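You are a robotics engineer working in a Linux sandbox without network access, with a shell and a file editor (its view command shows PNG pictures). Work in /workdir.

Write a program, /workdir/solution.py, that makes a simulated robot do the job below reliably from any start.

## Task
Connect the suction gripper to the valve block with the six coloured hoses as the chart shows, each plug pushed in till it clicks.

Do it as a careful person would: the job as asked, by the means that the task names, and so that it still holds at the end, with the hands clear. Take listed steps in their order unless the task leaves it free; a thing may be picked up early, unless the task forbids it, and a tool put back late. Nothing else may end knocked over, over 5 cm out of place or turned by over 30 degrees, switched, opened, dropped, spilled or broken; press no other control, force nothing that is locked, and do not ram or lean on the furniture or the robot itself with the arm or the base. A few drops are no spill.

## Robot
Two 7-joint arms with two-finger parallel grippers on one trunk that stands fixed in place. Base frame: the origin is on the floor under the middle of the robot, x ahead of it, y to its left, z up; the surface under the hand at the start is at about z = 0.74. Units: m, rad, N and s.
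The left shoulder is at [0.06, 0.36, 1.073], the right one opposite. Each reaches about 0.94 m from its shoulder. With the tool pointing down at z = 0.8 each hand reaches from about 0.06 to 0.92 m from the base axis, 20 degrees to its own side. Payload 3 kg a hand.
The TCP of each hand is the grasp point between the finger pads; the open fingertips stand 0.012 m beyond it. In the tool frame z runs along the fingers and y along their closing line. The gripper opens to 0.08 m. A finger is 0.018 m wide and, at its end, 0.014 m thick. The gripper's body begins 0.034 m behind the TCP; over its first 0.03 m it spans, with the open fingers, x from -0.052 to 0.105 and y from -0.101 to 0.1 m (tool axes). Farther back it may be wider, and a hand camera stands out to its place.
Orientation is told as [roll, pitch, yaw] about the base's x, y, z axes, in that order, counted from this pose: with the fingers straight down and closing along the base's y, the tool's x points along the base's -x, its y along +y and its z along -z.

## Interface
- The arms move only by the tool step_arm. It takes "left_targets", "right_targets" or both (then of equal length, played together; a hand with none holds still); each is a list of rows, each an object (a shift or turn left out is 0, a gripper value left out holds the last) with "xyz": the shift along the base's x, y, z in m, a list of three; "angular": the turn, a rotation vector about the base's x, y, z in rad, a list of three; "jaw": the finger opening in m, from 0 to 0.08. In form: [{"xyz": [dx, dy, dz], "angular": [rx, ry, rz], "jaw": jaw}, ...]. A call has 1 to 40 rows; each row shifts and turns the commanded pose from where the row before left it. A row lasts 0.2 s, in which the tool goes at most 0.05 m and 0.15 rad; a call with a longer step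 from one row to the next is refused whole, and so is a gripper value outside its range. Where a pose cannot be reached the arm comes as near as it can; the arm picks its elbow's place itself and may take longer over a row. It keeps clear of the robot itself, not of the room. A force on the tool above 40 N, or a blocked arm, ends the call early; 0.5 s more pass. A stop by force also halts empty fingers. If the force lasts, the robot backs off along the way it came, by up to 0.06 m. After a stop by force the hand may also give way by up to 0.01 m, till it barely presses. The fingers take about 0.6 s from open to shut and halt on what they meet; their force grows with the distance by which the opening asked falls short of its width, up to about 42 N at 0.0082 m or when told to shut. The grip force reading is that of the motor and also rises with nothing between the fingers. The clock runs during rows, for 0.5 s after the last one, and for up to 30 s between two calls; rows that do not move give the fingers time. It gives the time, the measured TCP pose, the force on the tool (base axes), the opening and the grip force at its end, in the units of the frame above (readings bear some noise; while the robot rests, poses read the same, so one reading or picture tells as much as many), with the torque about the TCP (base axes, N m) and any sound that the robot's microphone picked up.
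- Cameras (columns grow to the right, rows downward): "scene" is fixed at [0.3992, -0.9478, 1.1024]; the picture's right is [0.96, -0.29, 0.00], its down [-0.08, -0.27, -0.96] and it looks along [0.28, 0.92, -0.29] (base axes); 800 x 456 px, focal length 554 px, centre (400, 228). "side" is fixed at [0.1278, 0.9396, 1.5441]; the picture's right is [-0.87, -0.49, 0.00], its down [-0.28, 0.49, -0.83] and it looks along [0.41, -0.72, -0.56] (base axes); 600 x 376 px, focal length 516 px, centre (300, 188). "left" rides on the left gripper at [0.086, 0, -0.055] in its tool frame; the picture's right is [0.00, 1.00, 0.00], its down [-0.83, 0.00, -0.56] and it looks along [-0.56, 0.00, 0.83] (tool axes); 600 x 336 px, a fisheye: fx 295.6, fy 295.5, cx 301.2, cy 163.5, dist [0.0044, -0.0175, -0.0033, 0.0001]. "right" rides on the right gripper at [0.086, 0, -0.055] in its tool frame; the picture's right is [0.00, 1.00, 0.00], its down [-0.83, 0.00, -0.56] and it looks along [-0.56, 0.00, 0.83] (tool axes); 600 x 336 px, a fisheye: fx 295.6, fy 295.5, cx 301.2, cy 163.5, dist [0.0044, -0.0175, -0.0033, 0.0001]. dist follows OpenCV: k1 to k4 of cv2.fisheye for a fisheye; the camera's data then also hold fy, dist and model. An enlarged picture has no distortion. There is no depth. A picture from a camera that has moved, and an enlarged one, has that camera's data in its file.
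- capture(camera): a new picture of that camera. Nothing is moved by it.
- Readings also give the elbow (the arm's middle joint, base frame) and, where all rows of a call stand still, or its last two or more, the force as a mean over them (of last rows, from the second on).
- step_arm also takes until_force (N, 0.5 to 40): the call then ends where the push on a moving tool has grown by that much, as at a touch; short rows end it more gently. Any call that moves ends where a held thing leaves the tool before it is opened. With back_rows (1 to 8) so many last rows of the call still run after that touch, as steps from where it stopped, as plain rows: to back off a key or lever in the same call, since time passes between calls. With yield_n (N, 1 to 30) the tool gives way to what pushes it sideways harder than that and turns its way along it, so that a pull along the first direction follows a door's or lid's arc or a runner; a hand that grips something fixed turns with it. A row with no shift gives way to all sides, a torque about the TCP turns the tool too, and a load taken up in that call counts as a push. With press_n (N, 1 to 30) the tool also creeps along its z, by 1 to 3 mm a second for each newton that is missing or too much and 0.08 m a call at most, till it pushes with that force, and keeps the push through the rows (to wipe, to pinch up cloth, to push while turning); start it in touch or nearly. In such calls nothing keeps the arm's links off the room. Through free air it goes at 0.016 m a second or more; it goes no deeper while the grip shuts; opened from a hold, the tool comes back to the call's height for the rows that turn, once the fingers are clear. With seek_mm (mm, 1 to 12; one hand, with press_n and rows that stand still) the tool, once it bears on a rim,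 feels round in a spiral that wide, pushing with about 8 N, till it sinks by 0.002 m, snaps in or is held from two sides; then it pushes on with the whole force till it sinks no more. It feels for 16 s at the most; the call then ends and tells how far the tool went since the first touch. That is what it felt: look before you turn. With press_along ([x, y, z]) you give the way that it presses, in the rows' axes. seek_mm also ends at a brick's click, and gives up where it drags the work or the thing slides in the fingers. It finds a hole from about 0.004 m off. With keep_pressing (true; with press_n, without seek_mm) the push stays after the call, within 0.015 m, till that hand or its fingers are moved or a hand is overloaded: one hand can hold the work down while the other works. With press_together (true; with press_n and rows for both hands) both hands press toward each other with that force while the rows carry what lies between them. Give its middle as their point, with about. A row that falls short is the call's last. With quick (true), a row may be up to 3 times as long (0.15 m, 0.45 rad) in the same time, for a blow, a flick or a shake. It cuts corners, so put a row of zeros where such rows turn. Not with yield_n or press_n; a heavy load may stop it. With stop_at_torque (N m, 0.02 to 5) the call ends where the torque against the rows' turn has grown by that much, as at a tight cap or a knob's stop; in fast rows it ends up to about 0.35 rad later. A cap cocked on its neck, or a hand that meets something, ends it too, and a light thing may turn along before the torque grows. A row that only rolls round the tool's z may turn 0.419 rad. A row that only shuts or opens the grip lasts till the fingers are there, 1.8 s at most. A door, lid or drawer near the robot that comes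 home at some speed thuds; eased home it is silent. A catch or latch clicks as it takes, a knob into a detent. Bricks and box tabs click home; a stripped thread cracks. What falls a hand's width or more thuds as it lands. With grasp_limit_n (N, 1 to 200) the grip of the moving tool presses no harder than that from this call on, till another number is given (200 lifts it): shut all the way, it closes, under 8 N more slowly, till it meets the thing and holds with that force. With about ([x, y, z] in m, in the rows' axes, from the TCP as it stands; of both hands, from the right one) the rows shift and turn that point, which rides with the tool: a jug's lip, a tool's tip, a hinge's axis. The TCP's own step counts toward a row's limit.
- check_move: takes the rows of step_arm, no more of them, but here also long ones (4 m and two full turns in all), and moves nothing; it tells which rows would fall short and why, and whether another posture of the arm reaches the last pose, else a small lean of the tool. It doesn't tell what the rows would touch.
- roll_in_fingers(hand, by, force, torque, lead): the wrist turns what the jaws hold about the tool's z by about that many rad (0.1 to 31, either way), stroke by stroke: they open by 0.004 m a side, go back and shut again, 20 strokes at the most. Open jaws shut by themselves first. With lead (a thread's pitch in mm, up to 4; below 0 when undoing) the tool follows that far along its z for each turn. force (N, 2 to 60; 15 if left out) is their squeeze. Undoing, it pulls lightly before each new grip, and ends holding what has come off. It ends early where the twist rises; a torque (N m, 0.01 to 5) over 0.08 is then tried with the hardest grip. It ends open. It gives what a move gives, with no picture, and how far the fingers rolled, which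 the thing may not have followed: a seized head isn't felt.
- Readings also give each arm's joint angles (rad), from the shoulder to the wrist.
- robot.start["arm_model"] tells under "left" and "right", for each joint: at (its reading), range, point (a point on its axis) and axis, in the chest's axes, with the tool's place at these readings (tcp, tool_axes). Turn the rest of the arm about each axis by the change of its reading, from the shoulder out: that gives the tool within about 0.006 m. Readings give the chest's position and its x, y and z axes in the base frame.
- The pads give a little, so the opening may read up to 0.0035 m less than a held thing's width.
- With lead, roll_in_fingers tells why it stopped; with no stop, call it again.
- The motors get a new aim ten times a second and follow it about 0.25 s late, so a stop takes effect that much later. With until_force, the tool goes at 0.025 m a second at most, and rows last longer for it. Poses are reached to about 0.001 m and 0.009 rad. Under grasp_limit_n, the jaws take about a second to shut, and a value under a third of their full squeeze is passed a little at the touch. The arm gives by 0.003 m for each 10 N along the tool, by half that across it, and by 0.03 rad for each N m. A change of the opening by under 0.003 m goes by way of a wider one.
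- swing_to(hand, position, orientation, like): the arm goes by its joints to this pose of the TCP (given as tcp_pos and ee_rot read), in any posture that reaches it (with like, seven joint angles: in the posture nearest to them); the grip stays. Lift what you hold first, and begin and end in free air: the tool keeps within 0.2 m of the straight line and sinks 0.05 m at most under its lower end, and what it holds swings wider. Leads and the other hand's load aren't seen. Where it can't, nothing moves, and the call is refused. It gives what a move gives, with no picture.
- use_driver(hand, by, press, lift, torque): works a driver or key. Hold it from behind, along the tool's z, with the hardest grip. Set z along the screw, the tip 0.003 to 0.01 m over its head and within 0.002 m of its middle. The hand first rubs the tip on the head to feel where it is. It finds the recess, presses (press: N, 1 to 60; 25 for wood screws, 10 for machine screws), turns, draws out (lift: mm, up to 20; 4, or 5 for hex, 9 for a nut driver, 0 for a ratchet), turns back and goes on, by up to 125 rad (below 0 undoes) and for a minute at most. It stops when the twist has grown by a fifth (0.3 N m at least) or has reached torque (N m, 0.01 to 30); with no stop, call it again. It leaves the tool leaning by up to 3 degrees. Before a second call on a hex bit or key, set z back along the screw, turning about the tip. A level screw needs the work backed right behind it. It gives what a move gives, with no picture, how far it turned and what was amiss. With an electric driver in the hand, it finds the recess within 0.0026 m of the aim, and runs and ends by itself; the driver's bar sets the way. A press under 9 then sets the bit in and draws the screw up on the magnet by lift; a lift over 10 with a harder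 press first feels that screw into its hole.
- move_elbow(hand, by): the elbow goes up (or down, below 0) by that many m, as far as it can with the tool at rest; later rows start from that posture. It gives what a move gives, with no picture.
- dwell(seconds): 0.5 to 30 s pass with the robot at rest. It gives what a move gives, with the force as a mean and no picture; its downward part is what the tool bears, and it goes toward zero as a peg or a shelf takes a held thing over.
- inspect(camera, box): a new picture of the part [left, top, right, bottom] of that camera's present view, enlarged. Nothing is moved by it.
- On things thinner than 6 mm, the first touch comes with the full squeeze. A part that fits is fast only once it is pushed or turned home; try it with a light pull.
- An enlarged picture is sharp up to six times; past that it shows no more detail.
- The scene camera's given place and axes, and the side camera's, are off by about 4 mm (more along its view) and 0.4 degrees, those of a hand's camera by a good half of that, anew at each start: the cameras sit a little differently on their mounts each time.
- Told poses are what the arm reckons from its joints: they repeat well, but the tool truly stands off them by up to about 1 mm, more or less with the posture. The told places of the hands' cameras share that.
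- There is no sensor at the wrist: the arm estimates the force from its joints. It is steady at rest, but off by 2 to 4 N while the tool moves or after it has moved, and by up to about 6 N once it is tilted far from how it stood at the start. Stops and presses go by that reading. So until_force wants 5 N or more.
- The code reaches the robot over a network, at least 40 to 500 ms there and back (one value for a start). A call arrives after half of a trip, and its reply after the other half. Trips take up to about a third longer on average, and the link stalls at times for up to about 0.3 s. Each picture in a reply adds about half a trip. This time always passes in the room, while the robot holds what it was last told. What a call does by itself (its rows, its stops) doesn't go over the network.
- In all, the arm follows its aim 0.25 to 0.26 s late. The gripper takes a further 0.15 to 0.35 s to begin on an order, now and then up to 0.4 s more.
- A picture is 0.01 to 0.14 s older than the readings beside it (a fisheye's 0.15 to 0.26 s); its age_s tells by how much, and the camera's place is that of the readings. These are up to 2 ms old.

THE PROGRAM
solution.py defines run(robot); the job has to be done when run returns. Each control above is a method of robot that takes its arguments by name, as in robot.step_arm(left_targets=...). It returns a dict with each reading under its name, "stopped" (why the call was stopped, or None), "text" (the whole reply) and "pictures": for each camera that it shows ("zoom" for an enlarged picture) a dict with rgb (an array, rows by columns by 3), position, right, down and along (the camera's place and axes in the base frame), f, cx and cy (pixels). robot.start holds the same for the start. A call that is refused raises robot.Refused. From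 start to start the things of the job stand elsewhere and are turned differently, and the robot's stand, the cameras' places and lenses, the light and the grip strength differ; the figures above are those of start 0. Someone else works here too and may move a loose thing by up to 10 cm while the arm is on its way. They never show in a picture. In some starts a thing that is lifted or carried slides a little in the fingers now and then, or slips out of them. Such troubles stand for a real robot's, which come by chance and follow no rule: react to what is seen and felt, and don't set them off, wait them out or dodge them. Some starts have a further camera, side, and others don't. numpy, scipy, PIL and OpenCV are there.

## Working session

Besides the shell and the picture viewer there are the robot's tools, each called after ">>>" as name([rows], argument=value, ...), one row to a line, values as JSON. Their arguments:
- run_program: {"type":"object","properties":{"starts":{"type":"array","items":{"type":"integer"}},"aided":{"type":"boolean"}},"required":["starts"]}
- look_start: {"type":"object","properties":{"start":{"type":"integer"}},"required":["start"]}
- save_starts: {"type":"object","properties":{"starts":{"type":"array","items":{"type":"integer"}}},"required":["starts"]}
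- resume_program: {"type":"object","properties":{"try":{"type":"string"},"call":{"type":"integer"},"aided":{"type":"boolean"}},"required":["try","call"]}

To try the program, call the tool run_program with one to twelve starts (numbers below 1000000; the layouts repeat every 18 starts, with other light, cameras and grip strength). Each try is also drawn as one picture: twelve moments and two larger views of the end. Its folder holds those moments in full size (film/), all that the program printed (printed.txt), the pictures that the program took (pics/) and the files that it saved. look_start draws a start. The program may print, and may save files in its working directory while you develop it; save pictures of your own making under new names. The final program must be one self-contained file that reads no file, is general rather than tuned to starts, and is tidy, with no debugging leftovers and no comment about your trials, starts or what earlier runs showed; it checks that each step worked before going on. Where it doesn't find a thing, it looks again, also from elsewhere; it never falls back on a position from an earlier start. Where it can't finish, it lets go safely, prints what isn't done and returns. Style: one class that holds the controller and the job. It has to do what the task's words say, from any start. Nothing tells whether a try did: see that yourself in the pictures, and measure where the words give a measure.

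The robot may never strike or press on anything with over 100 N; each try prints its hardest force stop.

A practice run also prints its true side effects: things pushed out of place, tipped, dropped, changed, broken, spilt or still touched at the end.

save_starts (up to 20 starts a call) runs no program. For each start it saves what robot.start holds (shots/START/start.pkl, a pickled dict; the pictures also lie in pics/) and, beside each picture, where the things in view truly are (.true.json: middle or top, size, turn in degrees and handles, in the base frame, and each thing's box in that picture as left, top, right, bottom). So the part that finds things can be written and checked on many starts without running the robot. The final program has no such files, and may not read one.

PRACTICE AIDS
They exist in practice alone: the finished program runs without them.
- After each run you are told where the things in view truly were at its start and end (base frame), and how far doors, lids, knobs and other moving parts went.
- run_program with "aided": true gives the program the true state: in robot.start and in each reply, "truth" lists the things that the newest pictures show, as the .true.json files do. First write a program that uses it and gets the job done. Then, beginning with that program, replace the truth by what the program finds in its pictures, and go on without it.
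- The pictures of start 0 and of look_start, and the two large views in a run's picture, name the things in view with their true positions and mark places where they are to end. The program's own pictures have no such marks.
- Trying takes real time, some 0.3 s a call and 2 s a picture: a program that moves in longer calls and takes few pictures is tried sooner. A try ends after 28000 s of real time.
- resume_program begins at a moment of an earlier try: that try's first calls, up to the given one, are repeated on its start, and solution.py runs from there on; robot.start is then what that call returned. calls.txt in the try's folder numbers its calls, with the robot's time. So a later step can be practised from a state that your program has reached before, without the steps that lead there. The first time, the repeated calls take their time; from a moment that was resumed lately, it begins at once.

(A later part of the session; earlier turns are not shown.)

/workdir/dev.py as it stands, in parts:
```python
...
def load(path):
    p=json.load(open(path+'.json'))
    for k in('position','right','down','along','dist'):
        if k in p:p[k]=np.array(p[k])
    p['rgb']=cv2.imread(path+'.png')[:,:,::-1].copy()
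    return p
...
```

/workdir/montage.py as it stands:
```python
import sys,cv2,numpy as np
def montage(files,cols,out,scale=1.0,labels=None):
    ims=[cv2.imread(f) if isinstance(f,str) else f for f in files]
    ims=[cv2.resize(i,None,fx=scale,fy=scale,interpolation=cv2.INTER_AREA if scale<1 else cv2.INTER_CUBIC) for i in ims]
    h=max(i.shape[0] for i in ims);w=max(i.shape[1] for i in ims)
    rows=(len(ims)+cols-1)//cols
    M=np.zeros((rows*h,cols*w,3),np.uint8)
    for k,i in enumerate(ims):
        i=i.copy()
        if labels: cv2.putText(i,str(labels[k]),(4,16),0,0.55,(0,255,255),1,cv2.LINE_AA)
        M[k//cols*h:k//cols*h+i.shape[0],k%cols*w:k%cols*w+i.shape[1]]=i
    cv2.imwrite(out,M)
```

```bash
cd /workdir; ls; ls src v | head -80; cat src/a_geom.py
```

```text
dev.py
fitchart.py
fitports.py
montage.py
pics
runs
shots
solution.py
src
start0
tvis.py
v
xlib.py
src:
a_geom.py
b_vision.py

v:
a.png
b.png
ims.pkl
left.png
right.png
right2.png
scene0.png
scene12.png
scene6.png
"""Connects the suction gripper to the valve block with six hoses, as the chart shows.

The hand cameras find the ports, read the chart and map the hoses. Each hose is taken by its
plugs, one in each hand, and each plug is pushed in till it clicks. A plug that the hand cannot
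get at is first carried by its hose to a free place on the table.

A pose is [x, y, z, yaw, tilt, roll]. At yaw 0 the hand camera looks along the base's x; tilt
leans the hand back toward its camera, and roll leans it sideways.
"""
import itertools
from types import SimpleNamespace as Record

import cv2
import numpy as np
from scipy import ndimage
from scipy.optimize import linear_sum_assignment, minimize
from scipy.spatial import cKDTree
from scipy.spatial.transform import Rotation

HANDS = ("left", "right")
SIDE = {"left": 1.0, "right": -1.0}
OTHER = {"left": "right", "right": "left"}
HUES = {"red": 1.0, "orange": 22.0, "yellow": 53.0, "green": 133.0, "blue": 220.0}
COLOURS = (*HUES, "black")
LETTERS = "ABCDEF"

# Sizes of the work, in m.
TABLE = 0.74
PLUG_RADIUS = 0.007
PLUG_HALF = 0.0235
HOSE_LENGTH = 0.58
PORT_HEIGHT = 0.035
PORT_PITCH = 0.038
RING_RADIUS = 0.0075
SEATED = 0.0155  # from a port's ring to the middle of a plug that has clicked home
CHART_SIZE = (0.42, 0.297)
CHART_LEAN = np.radians(30)
BAR_LENGTH, BAR_PITCH, BAR_WIDTH, LOWEST_BAR, LETTER_COLUMN = 0.233, 0.0304, 0.021, 0.065, 0.138

# Sizes of the robot, in m.
FINGERTIP, FINGER_HALF_WIDTH, FINGER_THICKNESS = 0.012, 0.009, 0.014
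WRIST_BACK, WRIST_ASIDE, WRIST_REACH = 0.207, 0.088, 0.711
PAD_SPACING = 0.092  # between the middles of the open pads
PAD_MIDDLE = np.array([0.0, 0.0392, 0.0966])  # where a true hand camera sees them, in its axes
TOOL_DOWN = np.diag([-1.0, 1.0, -1.0])

GRIP_BACK = 0.008  # a plug is gripped this far behind its middle
TRAVEL_HEIGHT = TABLE + 0.15
UP = np.array([0.0, 0.0, 1.0])


# ---------------------------------------------------------------------------- geometry

def unit(angle):
    """The direction in the table's plane that has this angle to the base's x."""
    return np.stack([np.cos(angle), np.sin(angle)], -1)


def ahead(angle):
    """The same as unit, with a z."""
    return np.array([np.cos(angle), np.sin(angle), 0.0])


def bearing(vector):
    return np.arctan2(vector[..., 1], vector[..., 0])


def wrap(angle, middle=0.0):
    """The same angle, within half a turn of middle."""
    return (angle - middle + np.pi) % (2 * np.pi) - np.pi + middle


def make_pose(place, yaw=0.0, tilt=0.0, roll=0.0):
    return np.array([*place, yaw, tilt, roll], float)


def shifted(pose, by):
    return pose + np.array([*by, 0.0, 0.0, 0.0])


def at_height(pose, z):
    return shifted(pose, UP * (z - pose[2]))


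def tool_axes(pose):
    angles = np.stack([pose[..., 3], pose[..., 5], -pose[..., 4]], -1)
    return Rotation.from_euler("ZXY", angles).as_matrix() @ TOOL_DOWN


def lattice(*spans, step=0.012):
    """Points that fill a box, given as a (low, high) span for each axis."""
    ticks = [np.linspace(low, high, int(np.ceil(abs(high - low) / step)) + 1) for low, high in spans]
    return np.stack(np.meshgrid(*ticks, indexing="ij"), -1).reshape(-1, len(spans))


def hand_parts(jaw):
    """The two fingers, the body, the camera and the wrist, each as points in the tool frame."""
    finger = np.vstack([lattice((-0.009, 0.009), (0.0, FINGER_THICKNESS), (-0.008, FINGERTIP)),
                        lattice((-0.011, 0.011), (0.004, 0.026), (-0.034, -0.034))]) + [0, jaw / 2, 0]
    body = np.vstack([lattice((-0.022, 0.022), (-0.102, 0.102), (-0.034, -0.034)),
                      lattice((-0.031, 0.031), (-0.103, 0.103), (-0.1, -0.06), step=0.03)])
    camera = lattice((0.072, 0.105), (-0.02, 0.02), (-0.085, -0.048), step=0.02)
    wrist = lattice((-0.05, 0.05), (-0.05, 0.05), (-0.26, -0.12), step=0.1)
    return [finger, finger * [1, -1, 1], body, camera, wrist]


def carried(pose, points):
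    """Where points of the tool frame lie with the tool at this pose."""
    return pose[:3] + points @ tool_axes(pose).T


def make_box(origin, axes, *spans):
    """A solid that covers the given spans along the rows of axes, counted from origin."""
    low, high = np.array(spans, float).T
    return Record(middle=origin + (low + high) / 2 @ axes, axes=axes, half=(high - low) / 2)


def box_corners(box):
    return box.middle + np.array(list(itertools.product((-1, 1), repeat=3))) * box.half @ box.axes


def gap_to(points, boxes):
    """The least distance from the points to any of the boxes; below 0 inside one."""
    return min((np.abs((points - box.middle) @ box.axes.T) - box.half).max(-1).min() for box in boxes)


def level_axes(yaw):
    """Rows: ahead, to the left, up."""
    return np.array([ahead(yaw), ahead(yaw + np.pi / 2), UP])


def port_places(row):
    """The six ports of a row [x, y, z, yaw, pitch], from left to right."""
    return row[:3] + np.outer((2.5 - np.arange(6)) * row[4], ahead(row[3] + np.pi / 2))


def block_solids(row):
    """The body of a block and the valves or cups on top of it."""
    foot, axes, half = np.array([row[0], row[1], TABLE]), level_axes(row[3]), 2.5 * row[4]
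    return [make_box(foot, axes, (0.0, 0.075), (-half - 0.032, half + 0.032), (0.0, 0.071)),
            make_box(foot, axes, (0.022, 0.075), (-half - 0.018, half + 0.018), (0.0, 0.103))]


def chart_points(chart, across, up):
    """Points on the face of a chart that stands at [x, y, yaw]; across runs to its right."""
    x, y, yaw = np.moveaxis(np.asarray(chart), -1, 0)[..., None]
    back = up * np.sin(CHART_LEAN)
    return np.stack(np.broadcast_arrays(x + across * np.sin(yaw) + back * np.cos(yaw),
                                        y - across * np.cos(yaw) + back * np.sin(yaw),
                                        TABLE + up * np.cos(CHART_LEAN)), -1)


def chart_solid(chart):
    foot, right, top = chart_points(chart, np.array([0.0, 1.0, 0.0]), np.array([0.0, 0.0, 1.0]))
    axes = np.array([right - foot, top - foot, np.cross(top - foot, right - foot)])
    return make_box(foot, axes, (-CHART_SIZE[0] / 2, CHART_SIZE[0] / 2), (0.0, CHART_SIZE[1]), (0.0, 0.02))


def polish(score, guess, scale):
    """The values near guess with the highest score; scale is the size of the first steps."""
    size = len(guess)
    found = minimize(lambda step: -score(guess + step * scale), np.zeros(size), method="Nelder-Mead",
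                     options={"initial_simplex": np.vstack([np.zeros(size), np.eye(size)]),
                              "xatol": 0.03, "fatol": 1e-4, "maxfev": 70 * size})
    return guess + found.x * scale, -found.fun
```

```bash
cd /workdir; cat src/b_vision.py; cat tvis.py; cat dev.py
```

```text
# ---------------------------------------------------------------------------- pictures

def camera_axes(picture):
    return np.array([picture["right"], picture["down"], picture["along"]])


def lens_scale(picture, angle):
    """The distance from a fisheye picture's centre, in focal lengths, of a ray at this angle."""
    return angle * np.polyval([*picture["dist"][::-1], 1.0], np.minimum(angle, 1.3) ** 2)


def project(picture, points):
    """The pixels (column, row) at which a picture shows these points."""
    local = (points - picture["position"]) @ camera_axes(picture).T
    if picture.get("model") == "fisheye":
        radius = np.hypot(local[..., 0], local[..., 1]) + 1e-9
        scale = lens_scale(picture, np.arctan2(radius, local[..., 2])) / radius
    else:
        scale = 1 / np.maximum(local[..., 2], 1e-3)
    focal = [picture["f"], picture.get("fy", picture["f"])]
    return (local[..., :2] * scale[..., None] * focal + [picture["cx"], picture["cy"]]).astype(np.float32)


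def pixel_ray(picture, pixel):
    """The ray through a pixel of a fisheye picture, in the camera's axes."""
    offset = (np.asarray(pixel) - [picture["cx"], picture["cy"]]) / [picture["f"], picture["fy"]]
    angles = np.linspace(0, 1.2, 400)
    angle = np.interp(np.linalg.norm(offset), lens_scale(picture, angles), angles)
    return np.array([*(np.sin(angle) * offset / np.linalg.norm(offset)), np.cos(angle)])


def sample(image, pixels):
    return ndimage.map_coordinates(image, [pixels[..., 1], pixels[..., 0]], order=1)


def blur(image, sigma):
    return cv2.GaussianBlur(image.astype(np.float32), (0, 0), sigma)


def disc(radius):
    return cv2.getStructuringElement(cv2.MORPH_ELLIPSE, (2 * int(round(radius)) + 1,) * 2)


def ramp(value, zero, one):
    return np.clip((value - zero) / (one - zero), 0, 1).astype(np.float32)


def balanced(picture):
    """The picture with the colour of its bright ground, table or paper, taken as white."""
    rgb = picture["rgb"].astype(np.float32)
    pixels = rgb[::3, ::3].reshape(-1, 3)
    level = pixels.min(1)
    low, high = np.percentile(level, [65, 95])
    return rgb / np.maximum(np.median(pixels[(level >= low) & (level <= high)], 0), 1.0)


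def colour_layers(image, light=1.0):
    """How much each pixel of a balanced image looks like each hose colour, and like brass."""
    hue, saturation, value = cv2.split(cv2.cvtColor(np.maximum(image, 0), cv2.COLOR_RGB2HSV))
    chroma = saturation * value / light
    vivid = ramp(chroma, 0.12, 0.24) * ramp(saturation, 0.22, 0.42)

    def near(middle, width):
        return ramp(np.abs((hue - middle + 180) % 360 - 180), width + 2.5, width - 2.5)

    widths = {"red": 10.5, "orange": 9.5, "yellow": 7.5, "green": 35.0, "blue": 30.0}
    layers = {colour: vivid * near(HUES[colour], widths[colour]) for colour in HUES}
    layers["black"] = ramp(value / light, 0.62, 0.45) * ramp(chroma, 0.2, 0.12)
    layers["brass"] = ramp(chroma, 0.08, 0.2) * ramp(saturation, 0.18, 0.35) * near(42.0, 11.0)
    return layers


def camera_error(pictures):
    """How far a hand camera truly sits from its told place, in its own axes.

    The open finger pads are the only things that stay dark in all of its pictures."""
    brightest = blur(np.max([balanced(picture).mean(2) for picture in pictures], 0), 1.0)
    picture, rays, areas = pictures[0], [], []
    for sign in (-1, 1):
        pad = PAD_MIDDLE + [sign * PAD_SPACING / 2, 0, 0]
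        column, row = project(picture, picture["position"] + pad @ camera_axes(picture)).astype(int)
        left, top = column - 45, row - 50
        window = brightest[top:row + 50, left:column + 45]
        dark = (window < np.percentile(window, 10) + 0.2).astype(np.uint8)
        count, _, stats, middles = cv2.connectedComponentsWithStats(
            cv2.morphologyEx(dark, cv2.MORPH_OPEN, disc(2)))
        if count < 2:
            return np.zeros(3)
        largest = 1 + np.argmax(stats[1:, cv2.CC_STAT_AREA])
        areas.append(stats[largest, cv2.CC_STAT_AREA])
        rays.append(pixel_ray(picture, middles[largest] + [left, top]))
    error = PAD_MIDDLE - (rays[0] + rays[1]) / 2 * PAD_SPACING / (rays[1][0] - rays[0][0])
    return error if max(areas) < 1.2 * min(areas) and np.abs(error).max() < 0.01 else np.zeros(3)


# ---------------------------------------------------------------------------- ports and chart

def ring_points(places, yaw, radius):
    turn = np.linspace(0, 2 * np.pi, 14, endpoint=False)[:, None]
    return places[..., None, :] + radius * (np.cos(turn) * ahead(yaw + np.pi / 2) + np.sin(turn) * UP)


def ring_scores(picture, brass, places, yaw):
    """How well the picture shows a port's brass ring at each of these places."""
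    inner, ring, outer = (sample(brass, project(picture, ring_points(places, yaw, radius))).mean(-1)
                          for radius in (0.002, RING_RADIUS, 0.0135))
    return ring - 0.5 * inner - outer


def brass_of(picture):
    return blur(colour_layers(balanced(picture))["brass"], 0.7)


def spot_ports(picture, x_span, y_span):
    """The likeliest row of ports [x, y, z, yaw, pitch] in an area, and its score."""
    step, z = 0.002, TABLE + PORT_HEIGHT
    xs, ys = np.arange(*x_span, step), np.arange(y_span[0] - 0.11, y_span[1] + 0.11, step)
    grid = np.stack(np.broadcast_arrays(xs[:, None], ys, z), -1)
    rings = np.maximum(ring_scores(picture, brass_of(picture), grid, 0.0), 0) ** 0.7
    best = (-1.0, None)
    for yaw, pitch in itertools.product(np.arange(-0.3, 0.31, 0.03), PORT_PITCH * np.arange(0.92, 1.1, 0.02)):
        offsets = np.round(port_places(np.array([0, 0, 0, yaw, pitch]))[:, :2] / step).astype(int)
        total = np.mean([np.roll(rings, -offset, (0, 1)) for offset in offsets], 0)
        i, j = np.unravel_index(total.argmax(), total.shape)
        if total[i, j] > best[0]:
            best = (total[i, j], np.array([xs[i], ys[j], z, yaw, pitch]))
    return best[1], best[0]


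def fit_ports(pictures, row):
    """The row of ports that best fits close pictures, and the score of its faintest ring."""
    layers = [brass_of(picture) for picture in pictures]

    def scores(row):
        return np.array([ring_scores(picture, brass, port_places(row), row[3])
                         for picture, brass in zip(pictures, layers)])

    for scale in (1.0, 0.4):
        row, _ = polish(lambda row: scores(row).mean(), row, scale * np.array([0.002, 0.002, 0.002, 0.02, 0.0005]))
    return row, scores(row).max(0).min()


def block_shade(picture, row):
    """The brightness of a block's face between its ports."""
    ports = port_places(row)
    return float(np.median(sample(balanced(picture).mean(2), project(picture, (ports[1:] + ports[:-1]) / 2))))


BAR_HEIGHTS = LOWEST_BAR + BAR_PITCH * np.arange(5, -1, -1)


def find_chart(picture, x_span, y_span):
    """The chart's place [x, y, yaw], the colours of its bars from the top down, and how sure they are."""
    layers = colour_layers(balanced(picture))
    layers = [blur(layers[colour], 1.0) for colour in COLOURS]
    painted = np.max(layers, 0)
    along = np.array([-0.108, -0.085, -0.06, 0.06, 0.085, 0.108])
    rim = BAR_WIDTH / 2 - 0.003
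    bars = [a.ravel() for a in np.broadcast_arrays(along, BAR_HEIGHTS[:, None] + rim * np.array([1, -1] * 3))]
    gaps = [a.ravel() for a in np.broadcast_arrays(along[::5], np.r_[BAR_HEIGHTS + BAR_PITCH / 2, 0.045][:, None])]
    ends = [a.ravel() for a in np.broadcast_arrays((BAR_LENGTH / 2 + 0.007) * np.array([-1, 1]), BAR_HEIGHTS[:, None])]

    def matches(chart):
        pixels = project(picture, chart_points(chart, *bars))
        return np.stack([sample(layer, pixels).reshape(*pixels.shape[:-2], 6, 6).mean(-1) for layer in layers], -1)

    def score(chart):
        match = matches(chart)
        blank = sum(sample(painted, project(picture, chart_points(chart, *part))).mean(-1) for part in (gaps, ends))
        return match.max(-1).mean(-1) + match.max(-2).mean(-1) - 0.6 * blank

    guesses = lattice(x_span, np.array(y_span) / 3, (-0.05, 0.05), step=0.007) * [1, 3, 14]
    starts = guesses[np.argsort(-score(guesses))[:4]]
    chart, _ = max((polish(score, start, np.array([0.004, 0.01, 0.04])) for start in starts), key=lambda fit: fit[1])
    match = matches(chart)
    rows, columns = linear_sum_assignment(-match)
    return chart, [COLOURS[k] for k in columns], np.sort(match[rows, columns])[1]


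def letter_shapes():
    """The capitals A to F, 36 px high."""
    def arc(x, y, rx, ry, first, last):
        return [(x + rx * np.cos(a), y + ry * np.sin(a)) for a in np.radians(np.linspace(first, last, 12))]

    strokes = {
        "A": [[(-13, 15), (0, -15), (13, 15)], [(-9, 6), (9, 6)]],
        "B": [[(-11, 15), (-11, -15), *arc(2, -8, 8, 7, -90, 90), (-11, -1), *arc(3, 7, 9, 8, -90, 90), (-11, 15)]],
        "C": [arc(1, 0, 13, 15, 35, 325)],
        "D": [[(-11, 15), (-11, -15), *arc(-1, 0, 13, 15, -90, 90), (-11, 15)]],
        "E": [[(11, -15), (-10, -15), (-10, 15), (11, 15)], [(-10, 0), (9, 0)]],
        "F": [[(11, -15), (-9, -15), (-9, 15)], [(-9, 1), (10, 1)]]}
    shapes = []
    for letter in LETTERS:
        ink = np.zeros((46, 46), np.uint8)
        cv2.polylines(ink, [np.int32(np.round(line)) + 23 for line in strokes[letter]], False, 1, 5)
        shapes.append(blur(ink, 2.0))
    return shapes


def read_letters(picture, chart):
    """The number of the letter beside each bar, and by how much this reading beats the next best."""
    grey = balanced(picture).mean(2)
    across, up = np.meshgrid(np.arange(-36, 37) * 0.0005, np.arange(32, -33, -1) * 0.0005)
    match = np.zeros((6, 6))
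    for k, height in enumerate(BAR_HEIGHTS):
        points = chart_points(chart, LETTER_COLUMN + across.ravel(), height + up.ravel())
        cell = blur(-sample(grey, project(picture, points)).reshape(across.shape), 1.0)
        match[k] = [cv2.matchTemplate(cell, shape, cv2.TM_CCOEFF_NORMED).max() for shape in letter_shapes()]
    orders = np.array(list(itertools.permutations(range(6))))
    totals = match[np.arange(6), orders].sum(1)
    best, second = np.argsort(-totals)[:2]
    legible = np.sort(match[np.arange(6), orders[best]])[1] > 0.55
    return list(orders[best]), (totals[best] - totals[second]) * legible


# ---------------------------------------------------------------------------- hoses

def hidden_pixels(picture, outlines):
    """The pixels that lie outside the lens or behind one of the convex things outlined by points."""
    hidden = np.ones(picture["rgb"].shape[:2], np.uint8)
    cv2.circle(hidden, (int(picture["cx"]), int(picture["cy"])), int(picture["f"]), 0, -1)
    for points in outlines:
        points = (points[:, None] + np.linspace(0, 1, 5)[:, None, None, None] * (points - points[:, None])
                  ).reshape(-1, 3) if len(points) <= 8 else points
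        offsets = points - picture["position"]
        points = points[offsets @ picture["along"] > 0.3 * np.linalg.norm(offsets, axis=1)]
        if len(points) > 2:
            cv2.fillConvexPoly(hidden, cv2.convexHull(np.int32(project(picture, points))), 1)
    hidden[[0, -1]] = hidden[:, [0, -1]] = 1
    return hidden


def top_view(pictures, x_span, y_span, step, outlines, height=TABLE + PLUG_RADIUS):
    """A map of a level plane, each part taken from the nearest camera that sees it."""
    xs, ys = np.arange(*x_span, step), np.arange(*y_span, step)
    grid = np.stack(np.broadcast_arrays(xs[:, None], ys, height), -1)
    image, nearest = np.ones(grid.shape, np.float32), np.full(grid.shape[:2], np.inf)
    for picture in pictures:
        pixels = project(picture, grid)
        hidden = cv2.remap(hidden_pixels(picture, outlines + picture["hands"]), pixels, None, cv2.INTER_NEAREST,
                           borderValue=1)
        distance = np.where(hidden, np.inf, np.linalg.norm(grid - picture["position"], axis=-1))
        closer = distance < nearest
        image[closer] = cv2.remap(balanced(picture), pixels, None, cv2.INTER_CUBIC)[closer]
        nearest = np.minimum(nearest, distance)
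    seen = np.isfinite(nearest)
    square = np.ones((int(0.033 / step) | 1,) * 2, np.uint8)
    ground = cv2.morphologyEx(blur(image.min(2), 0.002 / step) * seen, cv2.MORPH_CLOSE, square)
    layers = colour_layers(image, np.maximum(blur(ground, 0.004 / step), 0.5))
    count, labels, stats, _ = cv2.connectedComponentsWithStats(
        cv2.morphologyEx((ground > 0.5).astype(np.uint8), cv2.MORPH_OPEN, square))
    table = labels == 1 + np.argmax(stats[1:, cv2.CC_STAT_AREA]) if count > 1 else seen
    table = ndimage.binary_fill_holes(table)
    bright = ramp(image.max(2), 0.5, 0.7)
    for name, layer in layers.items():
        layer *= np.where(table, 1.0, 0.0 if name == "black" else bright)
    return Record(origin=np.array([xs[0], ys[0]]), step=step, image=image, seen=seen, table=table, layers=layers,
                  things=np.max(list(layers.values()), 0))


def look_up(view, layer, places):
    """The values of one of a map's layers at these places."""
    return sample(layer, ((places - view.origin) / view.step)[..., ::-1])


def local_points(middles, headings, offsets):
    """Points at offsets (ahead, to the left) from each middle."""
    headings = np.asarray(headings)[..., None]
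    return (np.asarray(middles)[..., None, :] + offsets[:, :1] * unit(headings)
            + offsets[:, 1:] * unit(headings + np.pi / 2))


def both_sides(offsets):
    return np.vstack([offsets, offsets * [1, -1]])


# The looks of a plug: (offsets from its middle, weight of its colour there, weight of brass there).
PLUG_PATTERN = (
    (both_sides(lattice((-0.017, 0.002), (0.003, 0.0055), step=0.004)), 1.0, 0.0),
    (both_sides(lattice((-0.022, 0.006), (0.0095, 0.012), step=0.005)), -0.5, 0.0),
    (both_sides(lattice((-0.032, -0.027), (0.006, 0.006), step=0.003)), -0.15, 0.0),
    (both_sides(lattice((0.009, 0.012), (0.001, 0.005), step=0.004)), -0.2, 0.2),
    (lattice((0.015, 0.023), (-0.001, 0.001), step=0.003), -0.2, 0.25),
    (lattice((0.033, 0.045), (-0.004, 0.004), step=0.004), -0.3, -0.1),
    (lattice((-0.042, -0.022), (0.0, 0.0), step=0.004), 0.25, 0.0))


def find_plugs(view, colour):
    """The plugs of one colour in a map, the clearest first."""
    own, brass = (blur(view.layers[name], 0.001 / view.step) for name in (colour, "brass"))
    offsets = np.vstack([part for part, _, _ in PLUG_PATTERN])
    weights = np.vstack([np.tile([a, b], (len(part), 1)) / len(part) for part, a, b in PLUG_PATTERN])

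    def score(plug):
        places = local_points(plug[..., :2], plug[..., 2], offsets)
        return look_up(view, own, places) @ weights[:, 0] + look_up(view, brass, places) @ weights[:, 1]

    bulk = blur(own, 0.004 / view.step)
    peaks = np.argwhere((bulk > 0.5) & (bulk == cv2.dilate(bulk, np.ones((int(0.016 / view.step) | 1,) * 2))))
    trials = np.array([(*(shift * unit(heading)), heading) for heading in np.radians(np.arange(-180, 180, 10))
                       for shift in (0.0, 0.004, 0.008, 0.012, 0.016)])
    plugs = []
    for peak in sorted(peaks, key=lambda peak: -bulk[tuple(peak)])[:14]:
        guesses = trials + [*(view.origin + peak * view.step), 0]
        scores = score(guesses)
        if scores.max() > 0.55:
            plug, clarity = polish(score, guesses[scores.argmax()], np.array([0.002, 0.002, 0.08]))
            plugs.append(Record(middle=plug[:2], heading=wrap(plug[2]), clarity=clarity))
    kept = []
    for plug in sorted(plugs, key=lambda plug: -plug.clarity):
        if plug.clarity > 0.8 and all(np.linalg.norm(plug.middle - k.middle) > 0.035 for k in kept):
            kept.append(plug)
    return kept


TRACE_STEP = 0.006


def trace_hose(view, colour, start, heading):
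    """Follows a hose from one of its ends, also under other hoses; gives points TRACE_STEP apart."""
    own = blur(view.layers[colour], 0.0018 / view.step)
    unknown = np.maximum(blur(view.things, 0.002 / view.step), ~view.seen)
    gain = 1.5 * own + 0.55 * np.minimum(1.5 * unknown, 1) * (1 - own)
    turns = np.radians([-22, -13, -6, 0, 6, 13, 22])
    paths, headings, totals = np.array([[start]]), np.array([heading]), np.zeros(1)
    for _ in range(int(HOSE_LENGTH / TRACE_STEP)):
        parents = np.repeat(np.arange(len(paths)), len(turns))
        headings = (headings[:, None] + turns).ravel()
        places = paths[parents, -1] + TRACE_STEP * unit(headings)
        gains = look_up(view, gain, places)
        if paths.shape[1] > 8:
            gains[np.abs(paths[parents, :-6] - places[:, None]).max(2).min(1) < 0.008] = -0.3
        totals = totals[parents] + gains - 2.5 * np.tile(turns, len(paths)) ** 2
        order = np.argsort(-totals)
        cells = np.round(np.column_stack([places / 0.003, headings / 0.2]))[order] @ [1, 1e3, 1e6]
        keep = order[np.sort(np.unique(cells, return_index=True)[1])[:120]]
        paths = np.concatenate([paths[parents[keep]], places[keep, None]], 1)
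        headings, totals = headings[keep], totals[keep]
    return paths[0]


def hose_end(view, colour, plug):
    """A plug with the course of its hose."""
    back = plug.middle - PLUG_HALF * unit(plug.heading)
    return Record(colour=colour, middle=plug.middle, heading=plug.heading, clarity=plug.clarity,
                  course=trace_hose(view, colour, back, plug.heading + np.pi))


def far_end(colour, course):
    """Where a hose with this course has its other plug, when that plug cannot be made out."""
    heading = bearing(course[-1] - course[-5])
    return Record(colour=colour, middle=course[-1] + PLUG_HALF * unit(heading), heading=heading, clarity=0.0,
                  course=course[::-1])


def lying_on(view, end):
    """The colours of the hoses that lie on top of this one."""
    hidden = look_up(view, view.layers[end.colour], end.course) < 0.35
    return {colour for colour in COLOURS if colour != end.colour
            and (look_up(view, view.layers[colour], end.course)[hidden] > 0.7).any()}


import sys,time,pickle
exec(open('src/a_geom.py').read()+open('src/b_vision.py').read())
import dev
from montage import montage
BGR=dict(red=(0,0,255),orange=(0,140,255),yellow=(0,255,255),green=(0,255,0),blue=(255,80,0),black=(255,0,255))
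def draw(view,ends=()):
    im=(np.clip(view.image*200,0,255)).astype(np.uint8)[:,:,::-1].copy(); im[~view.table]//=2; im[~view.seen]=(90,60,60)
    px=lambda p:np.int32(((p-view.origin)/view.step)[...,::-1]*16)
    for e in ends:
        if getattr(e,'course',None) is not None: cv2.polylines(im,[px(e.course)],False,(255,255,255) if e.clarity else (0,0,0),1,cv2.LINE_AA,4)
        cv2.polylines(im,[px(local_points(e.middle,e.heading,np.array([[-.024,.011],[.01,.011],[.03,0],[.01,-.011],[-.024,-.011]])))],True,BGR[e.colour],1,cv2.LINE_AA,4)
    return im[::-1,::-1].copy()
if __name__=='__main__':
    ims=[]
    for s in range(36):
        st=pickle.load(open(f'shots/{s}/start.pkl','rb')); P=[];rows=[];t=time.time()
        for h in HANDS:
            p=st['pictures'][h]; p['hands']=[carried(make_pose(st[h+'_tcp_pos']),q) for q in hand_parts(0.08)[:2]]; P.append(p)
            row,sc=spot_ports(p,(0.68,0.95),sorted((0,SIDE[h]*0.45))); rows.append(row)
        t1=time.time()
        view=top_view(P,(0.40,1.0),(-0.75,0.7),0.0015,[box_corners(b) for r in rows for b in block_solids(r)])
        ends=[];msg=''
        T=[t for t in dev.truth(s) if 'plug' in t['name']]
        for c in COLOURS:
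            pl=find_plugs(view,c)
            if len(pl)!=2: msg+=f' {c}:{[round(p.clarity,2) for p in pl]}'
            for p in pl[:2]:
                ends.append(hose_end(view,c,p))
                if c!='orange':
                    d=min(np.linalg.norm(p.middle-t['centre'][:2]) for t in T if c in t['name'])
                    if d>0.009: msg+=f' {c} off {d:.3f}'
        print(s,rows[0].round(3)[[0,1,3,4]],rows[1].round(3)[[0,1,3,4]],'minclar %.2f'%min(e.clarity for e in ends),'%.1f %.1fs'%(t1-t,time.time()-t1),msg)
        ims.append(draw(view,ends))
    pickle.dump(ims,open('v/ims.pkl','wb'))
import json,cv2,numpy as np
def load(path):
    p=json.load(open(path+'.json'))
    for k in('position','right','down','along','dist'):
        if k in p:p[k]=np.array(p[k])
    p['rgb']=cv2.imread(path+'.png')[:,:,::-1].copy()
    return p
def axes(p):
    M=np.array([p['right'],p['down'],p['along']]); u,_,v=np.linalg.svd(M); return u@v
def ray(p,uv):
    uv=np.asarray(uv,float)
    x=(uv[...,0]-p['cx'])/p['f']; y=(uv[...,1]-p['cy'])/p.get('fy',p['f'])
    if p.get('model')=='fisheye':
        r=np.hypot(x,y)+1e-12; t=r.copy(); k=p['dist']
        for _ in range(8): t=r/(1+k[0]*t**2+k[1]*t**4+k[2]*t**6+k[3]*t**8)
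        d=np.stack([x/r*np.sin(t),y/r*np.sin(t),np.cos(t)],-1)
    else:
        d=np.stack([x,y,np.ones_like(x)],-1); d/=np.linalg.norm(d,axis=-1,keepdims=True)
    return d@axes(p)
def tri(*obs):
    A=np.zeros((3,3));b=np.zeros(3)
    for p,uv in obs:
        d=ray(p,uv);M=np.eye(3)-np.outer(d,d);A+=M;b+=M@p['position']
    X=np.linalg.solve(A,b)
    return X.round(4),[round(1e3*np.linalg.norm(np.cross(X-p['position'],ray(p,uv))),2) for p,uv in obs]
def hit(p,uv,ax,val):
    d=ray(p,uv);return (p['position']+d*(val-p['position'][ax])/d[ax]).round(4)
def proj(p,X):
    c=(np.asarray(X,float)-p['position'])@axes(p).T
    if p.get('model')=='fisheye':
        r=np.hypot(c[...,0],c[...,1])+1e-12; t=np.arctan2(r,c[...,2]); k=p['dist']
        s=t*(1+k[0]*t**2+k[1]*t**4+k[2]*t**6+k[3]*t**8)/r
    else: s=1/c[...,2]
    return np.stack([p['cx']+p['f']*c[...,0]*s,p['cy']+p.get('fy',p['f'])*c[...,1]*s],-1)
def top(p,z=0.747,x=(0.42,1.0),y=(-0.65,0.65),res=0.001):
    xs=np.arange(x[1],x[0],-res);ys=np.arange(y[1],y[0],-res)
    G=np.stack(np.broadcast_arrays(xs[:,None],ys[None],z),-1)
    uv=proj(p,G).astype(np.float32)
    return cv2.remap(p['rgb'],uv[...,0],uv[...,1],cv2.INTER_CUBIC)
import glob
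def truth(s):
    seen={}
    for f in glob.glob(f'/workdir/shots/{s}/pics/*.true.json'):
        for t in json.load(open(f))['things']: seen[(t['name'],tuple(t['centre']))]=t
    return list(seen.values())
def pics(run,cam): return [load(f[:-4]) for f in sorted(glob.glob(f'{run}/pics/*_{cam}.png'))]
```

```bash
cd /workdir; cat montage.py xlib.py; nproc; python -c "
import pickle
from montage import montage
ims=pickle.load(open('v/ims.pkl','rb'))
print(ims[0].shape)
montage([ims[i] for i in (0,1,2,4,9,14)],2,'v/a.png',1.0,[str(i) for i in (0,1,2,4,9,14)])
"
```

```text
import sys,cv2,numpy as np
def montage(files,cols,out,scale=1.0,labels=None):
    ims=[cv2.imread(f) if isinstance(f,str) else f for f in files]
    ims=[cv2.resize(i,None,fx=scale,fy=scale,interpolation=cv2.INTER_AREA if scale<1 else cv2.INTER_CUBIC) for i in ims]
    h=max(i.shape[0] for i in ims);w=max(i.shape[1] for i in ims)
    rows=(len(ims)+cols-1)//cols
    M=np.zeros((rows*h,cols*w,3),np.uint8)
    for k,i in enumerate(ims):
        i=i.copy()
        if labels: cv2.putText(i,str(labels[k]),(4,16),0,0.55,(0,255,255),1,cv2.LINE_AA)
        M[k//cols*h:k//cols*h+i.shape[0],k%cols*w:k%cols*w+i.shape[1]]=i
    cv2.imwrite(out,M)
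import numpy as np, time
from scipy.spatial.transform import Rotation as Rot
R0=np.diag([-1.,1,-1])
def ori(yaw=0,tilt=0,roll=0):
    return Rot.from_euler('ZXY',[yaw,roll,-tilt]).as_matrix()@R0
class X:
    def __init__(s,robot):
        s.robot=robot; s.r=robot.start; s.cmd={h:s.pose(h) for h in('left','right')}; s.f=open('log.txt','w')
    def pose(s,h): return np.array(s.r[h+'_tcp_pos']), Rot.from_euler('xyz',s.r[h+'_ee_rot']).as_matrix()@R0
    def log(s,tag,h):
        r=s.r
        extra=[l for l in r['text'].split('\n') if not l.startswith(('left','right','chest','clock'))]
        print(tag,r['clock'],h[0],r[h+'_tcp_pos'],r[h+'_ee_rot'],'F',r[h+'_force'],'T',r[h+'_ft_torque'],'w',r[h+'_width'],r[h+'_grip_force'],r['stopped'],extra,file=s.f,flush=True)
    def step(s,tag,**kw):
        t=time.time(); s.r=s.robot.step_arm(**kw)
        for h in('left','right'):
            if h+'_targets' in kw:
                p,R=s.cmd[h]
                for row in kw[h+'_targets']:
                    p=p+row.get('xyz',[0,0,0]); R=Rot.from_rotvec(row.get('angular',[0,0,0])).as_matrix()@R
                s.cmd[h]=(p,R)
                if s.r['stopped'] or 'press_n' in kw or np.linalg.norm(p-s.pose(h)[0])>0.012: s.cmd[h]=s.pose(h)
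                s.log('%s(%.1f)'%(tag,time.time()-t),h)
    def move(s,tag,speed=0.04,kw={},**tg):
        n=1; d={}
        for h,t in tg.items():
            p,R=t[:2]
            p0,Ra=s.cmd[h]
            dp=np.array(p)-p0; w=Rot.from_matrix(R@Ra.T).as_rotvec()
            n=max(n,int(np.ceil(max(np.linalg.norm(dp)/speed,np.linalg.norm(w)/0.12)))); d[h]=dp,w,({'jaw':t[2]} if len(t)>2 else {})
        s.step(tag,**{h+'_targets':[{'xyz':list(dp/n),'angular':list(w/n),**j}]*n for h,(dp,w,j) in d.items()},**kw)
    def cap(s,c): return s.robot.capture(camera=c)
    def zoom(s,c,b): return s.robot.inspect(camera=c,box=b)
2
(400, 967, 3)
```

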